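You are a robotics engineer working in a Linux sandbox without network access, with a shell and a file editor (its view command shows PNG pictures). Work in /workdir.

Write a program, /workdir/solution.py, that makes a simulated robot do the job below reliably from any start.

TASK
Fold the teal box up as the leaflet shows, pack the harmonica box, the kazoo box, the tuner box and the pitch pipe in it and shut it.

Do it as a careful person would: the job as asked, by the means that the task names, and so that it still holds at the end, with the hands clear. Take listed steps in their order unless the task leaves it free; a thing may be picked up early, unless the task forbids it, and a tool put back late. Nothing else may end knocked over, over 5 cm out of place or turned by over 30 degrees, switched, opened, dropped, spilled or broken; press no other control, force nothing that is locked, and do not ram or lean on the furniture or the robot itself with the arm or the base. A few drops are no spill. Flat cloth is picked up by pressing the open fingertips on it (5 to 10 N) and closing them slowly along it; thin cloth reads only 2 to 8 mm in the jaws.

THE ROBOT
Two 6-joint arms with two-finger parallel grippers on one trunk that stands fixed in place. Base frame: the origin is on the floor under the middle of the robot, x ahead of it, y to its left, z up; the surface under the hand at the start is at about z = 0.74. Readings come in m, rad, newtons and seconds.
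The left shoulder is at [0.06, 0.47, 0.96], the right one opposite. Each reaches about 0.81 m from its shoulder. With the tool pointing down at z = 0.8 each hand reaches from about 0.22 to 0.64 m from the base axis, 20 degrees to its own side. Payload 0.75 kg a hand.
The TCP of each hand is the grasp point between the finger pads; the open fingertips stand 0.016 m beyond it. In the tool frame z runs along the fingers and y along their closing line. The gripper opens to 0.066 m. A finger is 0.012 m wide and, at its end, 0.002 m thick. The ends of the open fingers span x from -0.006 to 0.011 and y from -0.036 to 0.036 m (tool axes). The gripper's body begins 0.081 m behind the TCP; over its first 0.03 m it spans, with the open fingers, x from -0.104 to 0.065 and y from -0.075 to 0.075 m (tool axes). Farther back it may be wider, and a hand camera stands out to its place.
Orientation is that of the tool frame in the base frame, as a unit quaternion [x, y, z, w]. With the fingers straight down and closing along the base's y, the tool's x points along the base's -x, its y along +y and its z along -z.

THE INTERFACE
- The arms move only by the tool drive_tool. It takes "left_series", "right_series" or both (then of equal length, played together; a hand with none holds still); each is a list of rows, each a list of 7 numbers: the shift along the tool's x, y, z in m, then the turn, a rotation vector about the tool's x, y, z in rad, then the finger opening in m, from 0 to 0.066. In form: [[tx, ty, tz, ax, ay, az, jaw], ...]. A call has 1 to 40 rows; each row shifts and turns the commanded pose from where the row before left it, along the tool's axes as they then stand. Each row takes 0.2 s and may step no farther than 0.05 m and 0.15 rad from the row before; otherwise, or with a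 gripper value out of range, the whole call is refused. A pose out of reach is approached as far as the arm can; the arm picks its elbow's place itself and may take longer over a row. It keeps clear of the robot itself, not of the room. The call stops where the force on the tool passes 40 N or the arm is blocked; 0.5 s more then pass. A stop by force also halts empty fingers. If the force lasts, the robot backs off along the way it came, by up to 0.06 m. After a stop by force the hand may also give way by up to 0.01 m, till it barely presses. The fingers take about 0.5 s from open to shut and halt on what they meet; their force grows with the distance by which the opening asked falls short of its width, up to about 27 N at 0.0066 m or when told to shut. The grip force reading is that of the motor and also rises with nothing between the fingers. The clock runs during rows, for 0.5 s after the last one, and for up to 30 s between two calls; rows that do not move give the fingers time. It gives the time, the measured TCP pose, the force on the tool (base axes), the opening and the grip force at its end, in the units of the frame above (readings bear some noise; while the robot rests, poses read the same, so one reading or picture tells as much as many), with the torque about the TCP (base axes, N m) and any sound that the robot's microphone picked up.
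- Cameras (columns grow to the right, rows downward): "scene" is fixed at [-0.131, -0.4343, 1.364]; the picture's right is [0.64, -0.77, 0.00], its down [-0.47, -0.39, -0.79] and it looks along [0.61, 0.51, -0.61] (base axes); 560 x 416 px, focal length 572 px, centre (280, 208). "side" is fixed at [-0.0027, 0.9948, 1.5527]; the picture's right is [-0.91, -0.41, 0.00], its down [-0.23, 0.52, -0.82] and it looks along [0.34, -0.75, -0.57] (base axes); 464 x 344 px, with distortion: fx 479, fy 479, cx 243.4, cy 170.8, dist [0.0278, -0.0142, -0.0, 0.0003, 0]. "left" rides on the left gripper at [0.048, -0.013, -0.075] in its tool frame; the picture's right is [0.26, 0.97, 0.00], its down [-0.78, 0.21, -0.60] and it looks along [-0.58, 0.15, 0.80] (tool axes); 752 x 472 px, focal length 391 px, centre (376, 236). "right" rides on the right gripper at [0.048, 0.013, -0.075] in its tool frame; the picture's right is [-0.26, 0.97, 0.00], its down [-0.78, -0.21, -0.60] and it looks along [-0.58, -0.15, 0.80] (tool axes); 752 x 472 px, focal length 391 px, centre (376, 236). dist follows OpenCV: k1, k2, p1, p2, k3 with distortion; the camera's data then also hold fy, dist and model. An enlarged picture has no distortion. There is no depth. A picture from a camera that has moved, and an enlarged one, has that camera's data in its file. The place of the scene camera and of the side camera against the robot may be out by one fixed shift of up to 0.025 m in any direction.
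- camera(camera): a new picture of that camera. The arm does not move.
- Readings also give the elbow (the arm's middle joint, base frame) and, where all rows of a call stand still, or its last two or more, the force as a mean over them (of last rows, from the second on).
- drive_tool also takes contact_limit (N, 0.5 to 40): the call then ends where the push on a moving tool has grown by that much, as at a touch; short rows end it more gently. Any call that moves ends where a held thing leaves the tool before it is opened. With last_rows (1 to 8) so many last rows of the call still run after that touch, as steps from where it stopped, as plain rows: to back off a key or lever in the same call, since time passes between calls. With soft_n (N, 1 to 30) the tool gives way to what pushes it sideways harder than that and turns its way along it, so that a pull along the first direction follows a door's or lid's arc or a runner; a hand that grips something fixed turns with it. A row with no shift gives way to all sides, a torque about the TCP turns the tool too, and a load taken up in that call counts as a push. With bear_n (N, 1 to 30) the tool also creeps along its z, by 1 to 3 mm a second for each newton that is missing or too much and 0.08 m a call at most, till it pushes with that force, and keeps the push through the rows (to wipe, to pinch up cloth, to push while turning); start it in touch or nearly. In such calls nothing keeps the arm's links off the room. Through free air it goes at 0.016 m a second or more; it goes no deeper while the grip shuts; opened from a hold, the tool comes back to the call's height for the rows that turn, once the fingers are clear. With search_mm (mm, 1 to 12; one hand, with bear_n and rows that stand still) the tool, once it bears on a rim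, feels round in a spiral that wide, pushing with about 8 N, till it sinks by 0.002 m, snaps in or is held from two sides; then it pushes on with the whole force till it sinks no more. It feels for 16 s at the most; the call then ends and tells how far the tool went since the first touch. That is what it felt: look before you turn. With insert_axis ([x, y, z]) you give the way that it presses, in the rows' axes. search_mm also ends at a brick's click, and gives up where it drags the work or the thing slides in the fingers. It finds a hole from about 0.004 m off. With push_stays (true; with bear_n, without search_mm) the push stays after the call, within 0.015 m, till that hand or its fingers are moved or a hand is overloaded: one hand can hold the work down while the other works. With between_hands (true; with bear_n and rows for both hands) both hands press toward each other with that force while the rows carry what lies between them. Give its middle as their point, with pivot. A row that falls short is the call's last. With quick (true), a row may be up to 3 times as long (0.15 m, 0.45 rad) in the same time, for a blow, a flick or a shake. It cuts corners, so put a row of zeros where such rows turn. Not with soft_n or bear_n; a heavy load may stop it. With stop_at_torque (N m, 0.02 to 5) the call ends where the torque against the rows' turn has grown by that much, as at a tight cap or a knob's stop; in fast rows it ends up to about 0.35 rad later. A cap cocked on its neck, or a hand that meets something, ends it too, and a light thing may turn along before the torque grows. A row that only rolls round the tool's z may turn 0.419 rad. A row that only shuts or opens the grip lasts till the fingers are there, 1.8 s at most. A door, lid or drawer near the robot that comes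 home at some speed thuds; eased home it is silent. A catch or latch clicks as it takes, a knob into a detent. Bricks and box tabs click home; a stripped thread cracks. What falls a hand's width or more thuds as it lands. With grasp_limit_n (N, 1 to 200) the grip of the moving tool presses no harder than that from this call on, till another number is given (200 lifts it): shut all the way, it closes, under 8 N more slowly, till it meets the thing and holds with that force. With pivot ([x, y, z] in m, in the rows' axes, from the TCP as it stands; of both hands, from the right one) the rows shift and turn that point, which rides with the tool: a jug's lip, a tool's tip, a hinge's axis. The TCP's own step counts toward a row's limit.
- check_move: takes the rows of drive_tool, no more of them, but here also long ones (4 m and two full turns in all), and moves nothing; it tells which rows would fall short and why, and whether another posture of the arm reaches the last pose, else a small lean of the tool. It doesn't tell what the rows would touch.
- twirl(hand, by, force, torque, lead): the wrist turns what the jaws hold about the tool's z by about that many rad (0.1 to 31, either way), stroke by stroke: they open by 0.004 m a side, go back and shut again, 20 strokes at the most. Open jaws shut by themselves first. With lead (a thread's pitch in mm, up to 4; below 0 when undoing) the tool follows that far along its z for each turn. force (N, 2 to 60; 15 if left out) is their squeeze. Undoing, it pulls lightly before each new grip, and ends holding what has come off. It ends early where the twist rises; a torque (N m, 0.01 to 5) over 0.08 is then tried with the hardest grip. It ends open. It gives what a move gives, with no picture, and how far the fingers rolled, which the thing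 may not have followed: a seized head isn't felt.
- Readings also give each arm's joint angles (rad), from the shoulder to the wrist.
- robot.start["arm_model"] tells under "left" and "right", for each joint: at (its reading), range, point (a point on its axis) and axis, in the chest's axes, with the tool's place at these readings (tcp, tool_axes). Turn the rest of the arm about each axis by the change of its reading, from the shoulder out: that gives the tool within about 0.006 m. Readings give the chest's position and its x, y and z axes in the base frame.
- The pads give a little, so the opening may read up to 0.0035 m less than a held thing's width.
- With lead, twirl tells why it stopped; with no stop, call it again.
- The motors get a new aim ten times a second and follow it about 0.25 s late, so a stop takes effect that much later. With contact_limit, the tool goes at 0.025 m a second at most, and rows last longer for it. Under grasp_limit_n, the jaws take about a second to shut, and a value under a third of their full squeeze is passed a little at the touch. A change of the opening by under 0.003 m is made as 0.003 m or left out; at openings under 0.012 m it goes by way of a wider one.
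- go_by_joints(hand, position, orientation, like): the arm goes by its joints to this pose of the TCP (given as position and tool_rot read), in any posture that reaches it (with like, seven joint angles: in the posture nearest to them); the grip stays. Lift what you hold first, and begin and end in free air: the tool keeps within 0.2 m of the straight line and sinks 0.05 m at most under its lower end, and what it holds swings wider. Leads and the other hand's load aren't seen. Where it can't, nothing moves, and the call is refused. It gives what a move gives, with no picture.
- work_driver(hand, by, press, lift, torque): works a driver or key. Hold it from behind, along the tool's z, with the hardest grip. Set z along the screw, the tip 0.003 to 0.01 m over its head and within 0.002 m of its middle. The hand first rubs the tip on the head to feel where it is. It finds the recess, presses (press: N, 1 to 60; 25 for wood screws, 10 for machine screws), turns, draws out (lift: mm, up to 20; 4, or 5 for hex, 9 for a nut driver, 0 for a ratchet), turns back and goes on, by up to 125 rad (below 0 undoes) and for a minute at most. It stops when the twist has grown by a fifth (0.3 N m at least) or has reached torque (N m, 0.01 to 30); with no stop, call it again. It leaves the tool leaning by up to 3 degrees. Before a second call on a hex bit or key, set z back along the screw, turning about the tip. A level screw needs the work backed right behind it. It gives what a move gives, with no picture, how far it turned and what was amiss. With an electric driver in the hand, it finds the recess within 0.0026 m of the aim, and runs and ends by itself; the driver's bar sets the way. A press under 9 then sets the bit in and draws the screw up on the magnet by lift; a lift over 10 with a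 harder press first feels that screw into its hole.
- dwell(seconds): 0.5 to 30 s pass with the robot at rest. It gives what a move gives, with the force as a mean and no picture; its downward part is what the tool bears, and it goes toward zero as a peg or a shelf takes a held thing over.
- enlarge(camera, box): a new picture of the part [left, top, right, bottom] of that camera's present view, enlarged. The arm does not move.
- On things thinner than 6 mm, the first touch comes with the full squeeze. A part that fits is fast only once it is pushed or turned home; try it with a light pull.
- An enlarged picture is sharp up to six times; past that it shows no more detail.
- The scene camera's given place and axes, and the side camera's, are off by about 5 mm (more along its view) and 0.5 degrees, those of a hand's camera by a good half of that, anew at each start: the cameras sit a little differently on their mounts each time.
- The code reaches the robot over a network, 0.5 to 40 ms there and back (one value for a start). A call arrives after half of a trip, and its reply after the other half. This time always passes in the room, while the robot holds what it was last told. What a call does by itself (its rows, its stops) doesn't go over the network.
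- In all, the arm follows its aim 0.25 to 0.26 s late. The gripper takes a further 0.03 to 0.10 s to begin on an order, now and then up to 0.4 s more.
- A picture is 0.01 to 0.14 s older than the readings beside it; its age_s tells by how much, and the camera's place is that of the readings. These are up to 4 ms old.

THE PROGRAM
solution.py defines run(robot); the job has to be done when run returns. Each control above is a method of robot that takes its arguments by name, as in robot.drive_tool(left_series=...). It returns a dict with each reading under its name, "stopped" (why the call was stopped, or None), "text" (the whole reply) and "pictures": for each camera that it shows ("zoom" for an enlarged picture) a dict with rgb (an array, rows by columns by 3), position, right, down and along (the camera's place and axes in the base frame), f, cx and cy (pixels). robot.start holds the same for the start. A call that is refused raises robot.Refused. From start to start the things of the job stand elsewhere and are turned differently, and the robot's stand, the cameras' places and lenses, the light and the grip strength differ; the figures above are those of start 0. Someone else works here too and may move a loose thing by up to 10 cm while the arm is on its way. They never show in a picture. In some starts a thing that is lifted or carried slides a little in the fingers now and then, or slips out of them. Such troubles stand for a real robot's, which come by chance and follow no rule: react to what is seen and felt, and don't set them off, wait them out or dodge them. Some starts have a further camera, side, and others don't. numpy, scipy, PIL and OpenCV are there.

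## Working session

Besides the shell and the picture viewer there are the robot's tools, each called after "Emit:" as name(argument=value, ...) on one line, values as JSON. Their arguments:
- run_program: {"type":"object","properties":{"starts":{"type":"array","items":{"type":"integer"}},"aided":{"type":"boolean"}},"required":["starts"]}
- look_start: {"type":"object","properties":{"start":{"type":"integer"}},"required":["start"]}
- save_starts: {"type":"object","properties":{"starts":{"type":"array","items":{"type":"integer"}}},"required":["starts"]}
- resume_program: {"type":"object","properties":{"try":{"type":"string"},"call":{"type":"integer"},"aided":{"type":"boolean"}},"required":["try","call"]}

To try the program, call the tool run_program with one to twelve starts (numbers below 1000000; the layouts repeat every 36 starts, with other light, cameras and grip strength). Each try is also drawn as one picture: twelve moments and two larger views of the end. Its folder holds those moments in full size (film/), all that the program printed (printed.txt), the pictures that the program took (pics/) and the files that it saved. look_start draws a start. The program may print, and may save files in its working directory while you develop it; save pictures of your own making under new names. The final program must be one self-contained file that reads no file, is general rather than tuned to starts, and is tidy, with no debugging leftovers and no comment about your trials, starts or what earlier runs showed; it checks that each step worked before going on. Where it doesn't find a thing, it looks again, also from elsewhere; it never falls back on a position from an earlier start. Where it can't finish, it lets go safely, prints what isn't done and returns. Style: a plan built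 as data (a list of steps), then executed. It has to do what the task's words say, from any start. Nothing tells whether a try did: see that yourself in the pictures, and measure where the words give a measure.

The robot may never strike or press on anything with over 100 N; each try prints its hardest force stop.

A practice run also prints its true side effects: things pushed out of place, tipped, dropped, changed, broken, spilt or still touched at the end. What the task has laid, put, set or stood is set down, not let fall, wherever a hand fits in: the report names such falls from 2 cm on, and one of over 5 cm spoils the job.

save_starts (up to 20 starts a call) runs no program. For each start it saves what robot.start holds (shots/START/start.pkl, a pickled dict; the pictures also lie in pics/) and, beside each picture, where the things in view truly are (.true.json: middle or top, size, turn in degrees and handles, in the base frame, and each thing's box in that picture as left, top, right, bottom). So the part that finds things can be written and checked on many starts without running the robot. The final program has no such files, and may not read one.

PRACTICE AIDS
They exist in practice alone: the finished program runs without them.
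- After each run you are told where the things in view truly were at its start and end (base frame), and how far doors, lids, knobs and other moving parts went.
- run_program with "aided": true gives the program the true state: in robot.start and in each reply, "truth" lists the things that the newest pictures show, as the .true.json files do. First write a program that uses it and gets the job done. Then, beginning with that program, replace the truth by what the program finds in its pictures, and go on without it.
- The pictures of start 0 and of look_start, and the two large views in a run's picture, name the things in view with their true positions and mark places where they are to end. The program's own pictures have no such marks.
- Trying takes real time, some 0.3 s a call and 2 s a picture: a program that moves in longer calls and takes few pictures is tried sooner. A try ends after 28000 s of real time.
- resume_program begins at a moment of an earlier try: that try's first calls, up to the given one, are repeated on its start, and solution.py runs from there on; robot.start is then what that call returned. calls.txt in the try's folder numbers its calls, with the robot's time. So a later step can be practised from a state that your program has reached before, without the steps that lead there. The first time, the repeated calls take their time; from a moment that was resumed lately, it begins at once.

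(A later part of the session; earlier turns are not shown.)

```bash
cd /workdir; sed -n 1,600p job.py
```

```text
PARK = {'left': ([0.30, 0.42, 1.0], DOWN, OPEN), 'right': ([0.31, -0.28, 0.95], DOWN, 0.0)}
SIDE = {-1: 'left ', 1: 'right '}
STILL = (None, None, None, np.zeros(3))


class Failed(Exception):
    pass


def sin(deg):
    return np.sin(np.radians(deg))


def cos(deg):
    return np.cos(np.radians(deg))


def atan2(y, x):
    return np.degrees(np.arctan2(y, x))


def between(keys, n):
    keys = np.array(keys, float)
    return [k0 + u * (k1 - k0) for k0, k1 in zip(keys, keys[1:]) for u in np.arange(1, n + 1) / n]


def rest_after(angle):
    """Where a crease comes to rest that was bent to an angle."""
    return max(0.0, 0.595 * (angle - 14.5))


def tcp(P, R, finger=0, gap=0):
    """The TCP that brings a fingertip (-1, 1, or 0 for their middle) to P."""
    return P - R @ [0.002, finger * gap / 2, 0.016]


class Frame:
    """A place on the table; coordinates in it are in mm, its yaw in degrees."""

    def __init__(self, p, yaw, z=TABLE):
        self.p, self.yaw, self.R = np.array([p[0], p[1], z]), yaw, Rz(yaw)

    def at(self, x, y, z=0):
        return self.p + self.R @ np.array([x, y, z]) / 1000

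    def all(self, points):
        return self.p + np.asarray(points) @ self.R.T / 1000

    def local(self, p):
        return (p - self.p) @ self.R * 1000

    def sub(self, x, y, yaw):
        return Frame(self.at(x, y), self.yaw + yaw, self.p[2])

    def solid(self, width, length, height):
        return np.array([self.at(x * width / 2, y * length / 2, z * height) for x in (-1, 1) for y in (-1, 1) for z in (0, 1)])


class Job(Rig):
    """The robot together with what it has seen."""

    def __init__(self, robot):
        super().__init__(robot)
        self.belief = Belief()
        self.gain = {name: even_gain(picture['rgb']) for name, picture in robot.start['pictures'].items()}
        self.first = {name: self.view_in(robot.start, name) for name in self.gain}
        self.board, self.edge, self.goods, self.cleared = None, None, {}, []

    @property
    def box(self):
        x, y, yaw = self.belief.x[Belief.PLACE]
        return Frame((x, y), np.degrees(yaw))

    def angle(self, crease):
        return np.degrees(self.belief.x[Belief.index(crease)].sum())

    def expect(self, state):
        """Take creases to stand at angles, each given with its spread."""
        for crease, (angle, spread) in state.items():
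            self.belief.expect(crease, np.radians(angle), np.radians(spread))

    def expect_box(self, frame, spread):
        self.belief.reset(Belief.PLACE, [*frame.p[:2], np.radians(frame.yaw)], spread * np.array([1, 1, 7]))

    def gap(self, hand):
        return 1000 * self.last[hand + '_finger_gap']

    def tip(self, hand, finger=0):
        p, R = self.arm[hand].pose()
        return p - tcp(0, R, finger, self.gap(hand) / 1000)

    def view_in(self, reply, camera):
        view = View(reply['pictures'][camera], self.gain[camera])
        if camera in HANDS:
            view.ride(np.array(reply[camera + '_position']), Rot.from_quat(reply[camera + '_tool_rot']).as_matrix(),
                      reply[camera + '_finger_gap'])
            view.joints = np.array(reply[camera + '_joint angles'])[JOINTS]
            self.belief.place_camera(view, self.arm[camera], self.belief.x)
        return view

    def view(self, camera):
        self.note(self.robot.dwell(seconds=0.5))
        return self.view_in({**self.last, **self.note(self.robot.camera(camera=camera))}, camera)

    def fixed_views(self):
        return [self.view(camera) for camera in self.gain if camera not in HANDS]

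    def stir(self, shift=0.003):
        """Allow for what a push may have done to the box and to the panels that stand free."""
        raised = np.abs(self.belief.x[Belief.ANGLES]) > 0.08
        free = [raised[hangs_on(crease)].any() for crease in CREASES]
        self.belief.loosen(Belief.PLACE, shift * np.array([1, 1, 7]))
        self.belief.loosen(Belief.ANGLES, np.where(free, 0.025, 0.003))

    def look(self, hand, *creases):
        """Fit the box to a picture of a hand's camera; tells whether it shows the box and those creases."""
        belief, arm, view = self.belief, self.arm[hand], self.view(hand)
        unsure = {crease: (np.radians(self.angle(crease)), belief.spread(crease)) for crease in SEEN_CREASES if belief.unsure(crease)}
        fit = belief.fit(view, arm, belief.x, 30)
        for crease in dict.fromkeys([*creases, *unsure]):
            if not fit.shows(crease, 5 * (crease in unsure)) and (crease in creases or fit.own(crease).size > 10):
                turned = np.eye(len(belief.x))[Belief.index(crease)].mean(0)
                start = fit.x if fit.good else belief.x
                others = [belief.fit(view, arm, start + np.radians(by) * turned, 15) for by in (-75, -50, -30, -14, 14, 30, 50)]
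                fit = max([fit] + others, key=lambda f: f.merit)
        self.shown = view, fit  #D
        unseen = [crease for crease in {*creases, *unsure} if not (fit.good and fit.shows(crease, 5 * (crease in unsure)))]
        if fit.good:
            belief.accept(fit)
            for h in HANDS:
                self.arm[h].offset = belief.x[Belief.ARM[h]][:6]
        for crease in unseen:
            belief.expect(crease, *unsure.get(crease, (np.radians(self.angle(crease)), 0.2)))
        return fit.good and not set(unseen) & set(creases)

    def tell(self, hand, spot, height, *states):
        """Take on that one of several states of the creases which a new picture bears out best."""
        self.gaze(hand, self.box.at(*spot), height)
        view, merits = self.view(hand), []
        for state in states:
            self.expect(state)
            merits.append(self.belief.fit(view, self.arm[hand], self.belief.x, 30).merit)
        log('    tell', merits)  #D
        self.expect(states[np.argmax(merits)])

    def spot_box(self, views, radius, turns):
        """Place the box roughly by its teal area."""
        box = self.box
        shift, yaw, merit = match(views, self.belief.solids(self.belief.x), teal_score, box.at(0, 0, 3), radius,
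                                  np.arange(-turns, turns + 1, 4), 0.006)
        log('spot box', shift, yaw, merit)  #D
        if merit > 0.1:
            self.expect_box(Frame(box.p + shift, box.yaw + yaw), 0.02)
        return merit > 0.1

    def can(self, hand, marks, spare=0.008):
        """Whether a hand reaches all marks with something to spare."""
        arm = self.arm[hand]
        try:
            return all(arm.slack(p - 0.2 * R[:, 2]) > spare and arm.posture(p, R) is not None for p, R, *_ in marks)
        except Unreachable:
            return False

    def heading(self, hand, P):
        d = P - self.arm[hand].shoulder
        return atan2(d[1], d[0])

    def gaze(self, hand, P, height, heading=None, tilt=0):
        """Bring the open fingertips to a height (mm) from which the camera looks at P."""
        seat, axes = self.first[hand].mount
        natural = self.heading(hand, P)
        heading = natural if heading is None else heading
        for lean in range(0, 46, 5):
            R = Rz(natural) @ Ry(-lean) @ Rz(heading - natural) @ Ry(-tilt) @ DOWN
            along, above = R @ axes[:, 2], R @ (seat - [0, 0, 0.016])
            eye = P + along * (TABLE + height / 1000 + above[2] - P[2]) / min(along[2], -0.25)
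            mark = eye - R @ seat, R, OPEN
            if self.can(hand, [mark], 0.02):
                return self.go(hand, mark)
        raise Unreachable('no place to look from')

    def go(self, hand, mark):
        arm = self.arm[hand]
        if self.travel(hand, mark) or np.linalg.norm(arm.pose()[0] - mark[0]) > 0.015:
            log('    astray', hand, 1000 * (arm.pose()[0] - mark[0]))  #D
            arm.lost = True
            if self.travel(hand, mark, 4, contact_limit=20):
                raise Failed('the %s arm was stopped on its way' % hand)

    def inspect(self, hand, spot, *creases, height=85, heading=None):
        """Look at a spot of the box till the box and those creases are seen, from elsewhere if need be."""
        for more, aside in ((0, 0), (60, 35), (130, -35), (60, 0)):
            P = self.box.at(*spot)
            try:
                self.gaze(hand, P, height + more, aside + (self.heading(hand, P) if heading is None else self.box.yaw + heading))
            except Unreachable as trouble:
                log('    cannot look', repr(trouble)[:200])  #D
                continue
            if self.look(hand, *creases):
                return
            if more > 100:
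                self.spot_box([self.view(hand)] + self.fixed_views(), 0.15, 40)
        raise Failed('cannot make out the ' + (' and '.join(creases) or 'box'))

    def bear(self, hand, on, z, push, above=50):
        """Set the fingertips down at about a height and press; on(z, push, pace) gives the marks."""
        self.go(hand, on(z + above))
        self.move(hand, on(z + 8))
        self.settle(hand)
        self.move(hand, on(z, 0, 0.004), on(z, 8))
        z += np.clip(1000 * (self.arm[hand].pose()[0] - self.arm[hand].target()[0])[2], -4, 6)
        for share in (1, 0.8, 0.6):
            if not self.move(hand, on(z, share * push)):
                self.state('  bears', '%s z %.1f push %.0f F %s' % (hand, z, share * push, np.round(self.last[hand + '_ft_force'])))  #D
                return
        raise Failed('the %s hand cannot press there' % hand)

    def rise(self, hand, by=0.07):
        arm = self.arm[hand]
        if arm.lost:
            arm.goal = arm.q.copy()
        p, R = arm.target()
        wrist = p + by * UP - 0.2 * R[:, 2]
        self.move(hand, STILL, (p + by * UP + max(0, 0.002 - arm.slack(wrist)) * unit(arm.shoulder - wrist),))

    def park(self, *hands):
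        for hand in hands:
            self.go(hand, PARK[hand])


# ---- finding things ----

def find_blank(job):
    job.expect_box(Frame((0.44, 0.18), 0), 0.1)
    if not job.spot_box(job.first.values(), 0.25, 76):
        job.park('right', 'left')
        if not job.spot_box([job.view(hand) for hand in HANDS] + job.fixed_views(), 0.35, 76):
            raise Failed('no blank in view')


SURVEY = {'left': [((0, -60), 190, 0, 0), ((40, -110), 140, 50, -10), ((-40, 130), 170, 115, 0), ((-90, -60), 130, -50, -10),
                   ((-60, 100), 130, -110, 0), ((0, -120), 100, 0, 20)],
          'right': [((0, -90), 190, 0, 10), ((60, -130), 140, -55, 0), ((-60, -130), 140, 55, 0), ((0, -150), 90, 0, 25),
                    ((-60, -140), 130, 100, 0)]}


def calibrate(job, hand):
    """See the blank from several sides, which shows where it lies and where the hand truly is."""
    job.park(*(other for other in HANDS if other != hand))
    seen = 0
    for spot, height, aside, tilt in SURVEY[hand]:
        P = job.box.at(*spot)
        try:
            job.gaze(hand, P, height, job.heading(hand, P) + aside, tilt)
        except Unreachable:
            log('unreachable view', spot)  #D
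            continue
        seen += job.look(hand) or (job.spot_box([job.view(hand)], 0.15, 20) and job.look(hand))
    if seen < 3:
        raise Failed('the %s camera does not find the blank' % hand)


def find_board(job):
    def place(views, board, radius, yaws, cell):
        shift, yaw, merit = match(views, [board.solid(300, 130, 8)], board_score, board.at(0, 0, 8), radius, yaws, cell)
        log('board', shift, yaw, merit)  #D
        if merit < 0.1:
            raise Failed('no board in view')
        return Frame(board.p + shift, board.yaw + yaw)
    board = place(list(job.first.values()) + job.fixed_views(), Frame((0.46, -0.14), 0), 0.2, np.arange(-90, 90, 6), 0.006)
    views = []
    for x in (-70, 70):
        job.gaze('right', board.at(x, 0), 190, tilt=-5)
        views.append(job.view('right'))
    job.board = place(views, board, 0.06, np.arange(-14, 15, 2), 0.003)
    job.park('right')
    job.edge = min(job.board.solid(300, 130, 8)[:, 0].min(), job.box.all(footprint(job))[:, 0].min())
    job.report_board()  #D


# ---- moving the box ----

def prod(job, hand, P, z, push=0, pace=None):
    """The shut fingertips over a point, leaning as much as the reach asks."""
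    far = np.linalg.norm((P - job.arm[hand].shoulder)[:2])
    R = Rz(job.heading(hand, P)) @ Ry(-np.degrees(np.arcsin(np.clip((far - 0.57) / 0.2, 0, 0.68)))) @ DOWN
    return tcp(P + UP * z / 1000, R), R, 0, -push * UP, pace


def hold(job, hand, P, push):
    job.bear(hand, lambda *how: prod(job, hand, P, *how), 4, push, 66)


def overlap(job, points, longer=0):
    """How deep (mm) points reach into the board; below 0 it is their distance from it."""
    return (np.array([150 + longer, 65]) - np.abs(job.board.local(points)[:, :2])).min(1).max()


def footprint(job):
    poses = unfold(np.zeros(3), job.belief.x[Belief.ANGLES])[0]
    return 1000 * np.vstack([piece.points[::6] @ poses[piece.panel][0].T + poses[piece.panel][1] for piece in PIECES])


def best_place(job, wish, wrists, room=(), turns=range(-15, 16, 5), spare=20, nearest=0.325):
    """The place near a wished one where the box is clear of the rest and the wrists get to their points of it."""
    points = np.vstack([footprint(job), *room])
    near, beyond = min(0.2, job.edge), job.board.p[1] + 0.685
    longer = 22 * (job.angle('lid flap') > 20)

    def cost(F):
        spots = F.all(points)
        tight = max(0, spare - 1000 * min(job.arm[hand].slack(F.at(*point)) for hand, point in wrists))
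        outside = max(0, near - spots[:, 0].min()) + max(0, spots[:, 1].max() - beyond)
        return (1000 * np.linalg.norm(F.p - wish.p) + 2.5 * abs(F.yaw - wish.yaw) + 0.25 * tight ** 2
                + 30 * max(0, overlap(job, spots, longer) + 10) + 2000 * outside)
    best = min((Frame(wish.p[:2] + [x, y], wish.yaw + yaw) for x in np.arange(-0.1, 0.025, 0.01)
                if wish.p[0] + x > max(nearest, job.edge + 0.055) or x > 0.015
                for y in np.arange(-0.04, 0.15, 0.005) for yaw in turns), key=cost)
    log('    place', best.p[:2], best.yaw, 'cost %.0f' % cost(best), 'slack', [int(1000 * job.arm[h].slack(best.at(*p))) for h, p in wrists])  #D
    return best


def draw_near(job):
    """Slide the blank by the least way that brings its near side within easy reach and clear of the robot's trunk."""
    wrists = [('left', (85, 0, 180))]
    for _ in range(3):
        job.inspect('left', (0, -60), height=130)
        box = job.box
        nearest = 0.203 + 0.187 * cos(box.yaw) + 0.022 * abs(sin(box.yaw))
        if job.arm['left'].slack(box.at(*wrists[0][1])) > 0.016 and box.p[0] > nearest:
            return
        wish = Frame((max(box.p[0], nearest + 0.013), box.p[1]), box.yaw)
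        goal = best_place(job, wish, wrists, turns=[0], spare=42, nearest=nearest + 0.012)
        hold(job, 'left', box.p, 12)
        job.move('left', *[prod(job, 'left', P, 4, 12) for P in between([box.p, goal.p + 0.006 * unit(goal.p - box.p + 1e-9)], 11)])
        job.rise('left')
        job.expect_box(goal, 0.012)
    raise Failed('the blank does not slide')


def carry(job, wish, wrists, room=(), leeway=0):
    """Take the box by its near side and set it at the best place near a wished one, unless it is there."""
    def on(F, r, gap, lift=0):
        fork = side_fork(job, -1, F)
        u, z = fork.face(angle, r)
        return fork.mark(0, u + 1.5, z + lift, angle - 90, gap)

    def clear(F):
        ways = [Frame(F.p + [0, y, 0], F.yaw) for y in np.arange(0, 0.04, 0.004)]
        return next((G for G in ways if overlap(job, G.all(points)) < -3), ways[-1])

    def there(way, turned):
        return np.linalg.norm(job.box.p - goal.p) < way and abs(job.box.yaw - goal.yaw) < turned

    goal, points = best_place(job, Frame(wish[:2], wish[2]), wrists, room), footprint(job)
    if there(leeway, 300 * leeway):
        return
    for attempt in range(5):
        job.inspect('left', (-80, 0, 20), 'left side', height=100, heading=-90)
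        box, angle = job.box, job.angle('left side')
        if there(0.006 + 0.002 * attempt, 2.5 + attempt):
            return
        job.go('left', on(box, 75, 36))
        job.move('left', on(box, 55, 36))
        job.settle('left')
        job.move('left', on(box, 24, 36))
        job.move('left', on(box, 24, 0), on(box, 24, 0), grasp_limit_n=200)
        way = [clear(Frame(k[:2], k[2])) for k in between([(*box.p[:2], box.yaw), (*goal.p[:2], goal.yaw)], 8)]
        job.move('left', *[on(F, 24, 0, 3) for F in [box] + way], on(goal, 24, 0), step=0.015)
        job.move('left', on(goal, 24, 36), on(goal, 24, 36), on(goal, 75, 36))
        job.stir()
        job.expect_box(goal, 0.008)
    raise Failed('the box does not stay where it is set')


# A wished place (x, y, yaw), the points of the box that the wrists must get to, and room that the fingers need (mm).
FOR_SIDE = (0.393, 0.195, 0), [('left', (150, 0, 250))], [(0, -190, 0)]
FOR_EARS = (0.375, 0.195, 0), [('left', (112, -112, 285))], [(0, -190, 0)]
FOR_FRONT = (0.375, 0.195, 0), [('right', (-98, -183, 205)), ('left', (66, -95, 300))], [(-66, -192, 0)]
FOR_LID = (0.43, 0.12, 4), [('right', (-16, -207, 216)), ('left', (135, 70, 300))]
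FOR_PACKING = (0.36, 0.09, -20), [('right', point) for point in ((-46, -100, 196), (53, -116, 196), (-46, -96, 265), (-20, -152, 290))]
STILL_THERE = (*FOR_PACKING, (), 0.03)


# ---- creasing ----

TAPER = 0.079


class Fork:
    """The left hand astride a crease. The frame's x points inward, and a lean over 0 tips the wrist that way."""

    def __init__(self, job, frame, flip, length=48.5, need=1):
        self.job, self.F, self.flip, self.length, self.need = job, frame, flip, length, need

    def mark(self, finger, u, z, lean, gap, jaw=None, push=(0, 0), pace=None):
        R = self.F.R @ Ry(lean) @ Rz(-90 * self.flip) @ DOWN
        return (tcp(self.F.at(u, 0, z), R, finger * self.flip, gap / 1000), R, np.clip(gap if jaw is None else jaw, 0, 66) / 1000,
                self.F.R @ [push[0], 0, -push[1]], pace)

    def tip(self, finger):
        return self.F.local(self.job.tip('left', finger * self.flip))[[0, 2]]

    def move(self, *marks, **options):
        return self.job.move('left', *marks, **options)

    @staticmethod
    def face(angle, r):
        """A point of the panel's outer face."""
        return np.array([-r * cos(angle) - 1.5 * sin(angle), 1.5 + r * sin(angle) - 1.5 * cos(angle)])

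    def span(self, u, angle, lean):
        """Opening at which the outer finger touches the panel, the inner one standing at u."""
        d = self.face(angle, np.linspace(0, self.length, 100)) - [[u], [3.5]]
        depth, width = np.array([sin(lean), cos(lean)]) @ d, np.array([-cos(lean), sin(lean)]) @ d
        return (width - TAPER * depth)[depth >= min(0, depth[-1])].max()

    def lean_for(self, u, angle, depth):
        d = self.face(angle, self.length) - [u, 3.5]
        return atan2(d[1], -d[0]) - np.degrees(np.arcsin(min(1, depth / np.hypot(*d))))

    def stand(self, u, lean, press):
        """Set the inner finger down and press; gives the push to ask for from now on."""
        self.job.go('left', self.mark(1, u, 62, lean, 66))
        self.move(self.mark(1, u, 11, lean, 66))
        self.job.settle('left')
        self.move(self.mark(1, u, 3.5, lean, 66, pace=0.004), self.mark(1, u, 3.5, lean, 66, push=(0, press)))
        self.job.touched = self.tip(1)[1] - 3.2  #D
        self.F.p[2] += np.clip(self.tip(1)[1] - 3.2, -4, 4) / 1000
        self.move(self.mark(1, u, 3.5, lean, 66, push=(0, press)))
        return press + np.clip(press + 6 - self.job.last['left_ft_force'][2], -5, 5)

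    def stroke(self, start, goal):
        """Catch the edge on the outer finger and roll about the inner one; gives the angle that should remain."""
        edge = self.face(start, self.length)
        depth, lean0 = max(edge[1] - 3.5, -1), np.interp(start, [2, 12], [-2.3, 0])
        press = self.stand(61 + edge[0], lean0, 17 * self.need)
        u = self.tip(1)[0]
        g = self.span(u, start, lean0)
        jaws = 62.9, g - 3, g - 6.1, g - np.interp(start, [12, 30], [9.2, 6.1])
        self.move(*[self.mark(1, u, 3.5, lean0, max(jaw, g), jaw, (2, press)) for jaw in jaws],
                  grasp_limit_n=self.need * np.interp(start, [3, 12, 30], [10, 7, 6]))
        log('    touch z %.1f press %.0f F %.0f u %.1f gap %.1f of %.1f grip %.0f' % (self.job.touched, press, self.job.last['left_ft_force'][2], self.tip(1)[0] - u, self.job.gap('left'), g, self.job.last['left_grip_force']))  #D
        self.F = self.F.sub(self.tip(-1)[0] - (u - g + 0.7) if start < 25 else self.tip(1)[0] - u, 0, 0)
        u = self.tip(1)[0]
        angles = np.r_[np.arange(start, goal, 2), goal]
        leans = np.array([self.lean_for(u, a, depth) for a in angles])
        leans -= (leans[0] - lean0) * np.clip(1 - (angles - start) / 30, 0, 1)
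        way = np.array([(a, lean, self.span(u, a, lean)) for a, lean in zip(angles, leans)])
        way = way[np.logical_and.accumulate((leans <= 42) & (angles <= leans + 86))]
        cost = np.r_[0, np.cumsum(np.maximum(np.abs(np.diff(way[:, 1])) / 4, np.diff(way[:, 0]) / 6))]
        rows = zip(*[np.interp(np.linspace(0, cost[-1], int(np.ceil(cost[-1])) + 1)[1:], cost, column) for column in way.T])
        self.move(*[self.mark(1, u, 3.5, lean, g, g - np.interp(a, [30, 70, 110], [16, 8, 3]), (2, press + 0.05 * lean), 0.04)
                    for a, lean, g in rows])
        self.job.state('  fold %.0f' % way[-1, 0], 'gap %.1f of %.1f' % (self.job.gap('left'), way[-1, 2]))  #D
        rest, u = rest_after(way[-1, 0]), self.tip(1)[0]
        back = [w for w in way[::-3] if w[0] >= rest - 8]
        self.move(*[self.mark(1, u, 3.5, lean, min(66, g + 2), None, (0, np.interp(a, [rest, rest + 20], [3, 8])))
                    for a, lean, g in back], self.mark(1, u, 11, back[-1][1], min(66, back[-1][2] + 4)))
        self.move((None, None, OPEN), (self.job.arm['left'].target()[0] + 0.05 * UP,))
        return rest

    def lay(self, start, goal):
        """Take the panel by its edge, bear down on it and lay it over; gives the angle that should remain."""
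        r, lean0, rest = self.length - 9, max(-10, start - 86), rest_after(goal)

        def lean(a):
            return np.clip(a - 84, lean0, np.interp(a, [150, 170], [42, 20]))

        def on(a, push, gap=2):
            return self.mark(-1, *self.face(a, r), lean(a), gap, gap if gap > 2 else 0, push)

        def load(a):
            return np.interp(a, [75, 100, 130, 145, 165], [1, 4, 5, 6, 3]), np.interp(a, [70, 95, 125, 145], [5, 14, 15, 20])

        def ease(a):
            return 0, load(a)[1] * np.interp(a, [rest, rest + 25, goal], [0.2, 0.65, 0.8])

        self.job.go('left', self.mark(0, self.face(start, self.length)[0] + 3, self.length + 14, lean0, 36))
        self.move(self.mark(0, *(self.face(start, r) + [1.5, 0]), lean0, 30))
        self.job.settle('left')
        self.move(on(start, (0, 0)), on(start, (0, 0)), grasp_limit_n=200)
        self.move(*[on(a, load(a)) for a in np.linspace(start, 132, 14)])
        self.move(*[on(a, load(a), np.interp(a, [132, 138], [6, 15])) for a in np.linspace(132, goal, 10)])
        self.job.state('  laid %.0f' % goal)  #D
        self.move(*[on(a, ease(a), 15) for a in np.linspace(goal, 134, 5)], on(132, ease(132)), on(132, ease(132)))
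        self.move(*[on(a, ease(a)) for a in np.linspace(132, rest, 12)])
        self.move(self.mark(0, *self.face(rest, r), lean(rest), 36), self.mark(0, 0, self.length + 20, 0, 36))
        return rest


def side_fork(job, sx, box):
    return Fork(job, box.sub(96.5 * sx, 0, 90 + 90 * sx), -sx)


def crease(job, name, fork_at, stroked, wanted, farthest=125, laid=0):
    """Bend a panel, stroke by stroke and at last by laying it over, till it stays at the wanted angle."""
    before, firmer = -90, 1
    for _ in range(12):
        fork = fork_at(job.box)
        spot = job.box.local(fork.F.at(-10, 0, 15))
        job.inspect('left', spot, name, heading=fork.F.yaw - job.box.yaw - 90 * fork.flip)
        fork, angle = fork_at(job.box), job.angle(name)
        if angle >= wanted:
            return
        if angle < before + 2:
            firmer, stroked = min(firmer + 0.1, 1.45 / fork.need), stroked - 4 * (laid > 0)
        before = angle
        fork.need *= firmer
        job.expect({name: (angle + 15, 15)})
        if angle < stroked:
            rest = fork.stroke(0, 38) if angle < 3.5 else fork.stroke(angle, farthest)
        else:
            rest, laid, wanted = fork.lay(angle, laid), min(laid + 6, 172), wanted - 1.5
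        job.stir()
        job.expect({name: (max(angle, rest - 5), 9)})
        if 'side' in name and rest > 70:
            job.expect({name.replace('side', ear): (-6, 7) for ear in ('front ear', 'back ear')})
    raise Failed('the %s does not stay bent' % name)


def raise_side(job, sx):
    if sx < 0 and job.angle('left side') < 30:
        draw_near(job)
    crease(job, SIDE[sx] + 'side', lambda box: side_fork(job, sx, box), 52, 77, laid=152)


def bend_inner_wall(job):
    crease(job, 'inner wall', lambda box: Fork(job, box.sub(0, -124.6, 90), 1, 53.7), 11, 11, 88)


def fold_wing(job, sx):
    crease(job, SIDE[sx] + 'lid wing', lambda box: Fork(job, box.sub(92.5 * sx, 211, 90 + 90 * sx), -sx, 39.5, 1.25), 50, 86, laid=166)


def fold_flap(job):
    crease(job, 'lid flap', lambda box: Fork(job, box.sub(0, 267.5, -90), -1, 39.8, 1.3), 48, 48, 108)


# ---- the ears and the front ----

def swing_ear(job, sx):
    """Grip a front ear from above and swing it in, while the right hand holds the blank."""
    name, wall = SIDE[sx] + 'front ear', SIDE[sx] + 'side'

    def on(a, gap, higher=0):
        def axes(tilt, a):
            up, inward = np.array([sx * cos(tilt), 0, sin(tilt)]), np.array([-sx * sin(tilt), 0, cos(tilt)])
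            return up, np.array([0, -cos(a), 0]) + sin(a) * inward
        tilt = np.interp(a, [-8, 70], [side, min(side + 3, 86)])
        up, x = axes(np.interp(a, [-8, 70], [87, tilt]), min(a, 145))
        R = box.R @ np.array([sx * x, np.cross(-up, sx * x), -up]).T
        up, out = axes(tilt, a)
        return tcp(box.at(*([sx * 96.5, -73.3, 1.5 + higher] + 29 * up + 35 * out)), R), R, gap / 1000

    for goal in (155, 160, 165, None):
        job.inspect('left', (sx * 85, -85, 25), name, wall, height=100, heading=-60)
        box, start, side = job.box, job.angle(name), job.angle(wall)
        if start > 68:
            return job.park('left')
        if goal is None:
            raise Failed('the %s springs back' % name)
        job.park('left')
        hold(job, 'right', box.at(-sx * 70, -165), 10)
        job.go('left', on(start, 36, 45))
        job.move('left', on(start, 36, 24))
        job.settle('left')
        job.move('left', on(start, 36, -3), on(start, 36), on(start, 0), on(start, 0), on(start, 0, 4), grasp_limit_n=200)
        job.move('left', *[on(a, 0, 4) for a in np.linspace(start, goal, 24)])
        job.state('  swung', 'gap %.1f' % job.gap('left'))  #D
        rest = rest_after(goal)
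        job.move('left', *[on(a, 0, 4) for a in np.linspace(goal, rest, 10)])
        job.move('left', on(rest, 0), on(rest, 26), on(rest, 26), on(rest, 26, 45))
        job.park('left')
        job.rise('right')
        job.park('right')
        job.stir()
        job.expect({name: (rest - 5, 12)})


def front_section(wall, top, inner, r):
    """Outer face of the front wall, the wall top and the inner wall up to r, in the front's section."""
    p, points = np.array([0, 1.5]), []
    for angle, length in ((wall, 48.1), (wall + top, 6.9), (wall + top + inner, r)):
        along, out = np.array([-cos(angle), sin(angle)]), np.array([-sin(angle), -cos(angle)])
        points += [p + 1.5 * out + u * length * along for u in np.linspace(0, 1, 25)]
        p = p + length * along
    return np.array(points)


def push_front_over(job, box, wall, top):
    """The right fingertips take the front up and over while the left hand holds the floor down."""
    F, leaning = box.sub(-66, -76.5, 90), box.R @ Rx(-25) @ Rz(-90) @ DOWN

    def anchor(z, push=0, pace=None):
        return tcp(box.at(-45, 15, z), leaning), leaning, 0, -push * UP, pace

    def on(u, z, tilt, push=(0, 0), corner=1):
        R = F.R @ Rz(-12) @ Ry(-tilt) @ Rz(180) @ DOWN
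        return F.at(u, 0, z) - R @ [0.002 + 0.005 * corner, 0, 0.016], R, 0, F.R @ [push[0], 0, -push[1]]
```

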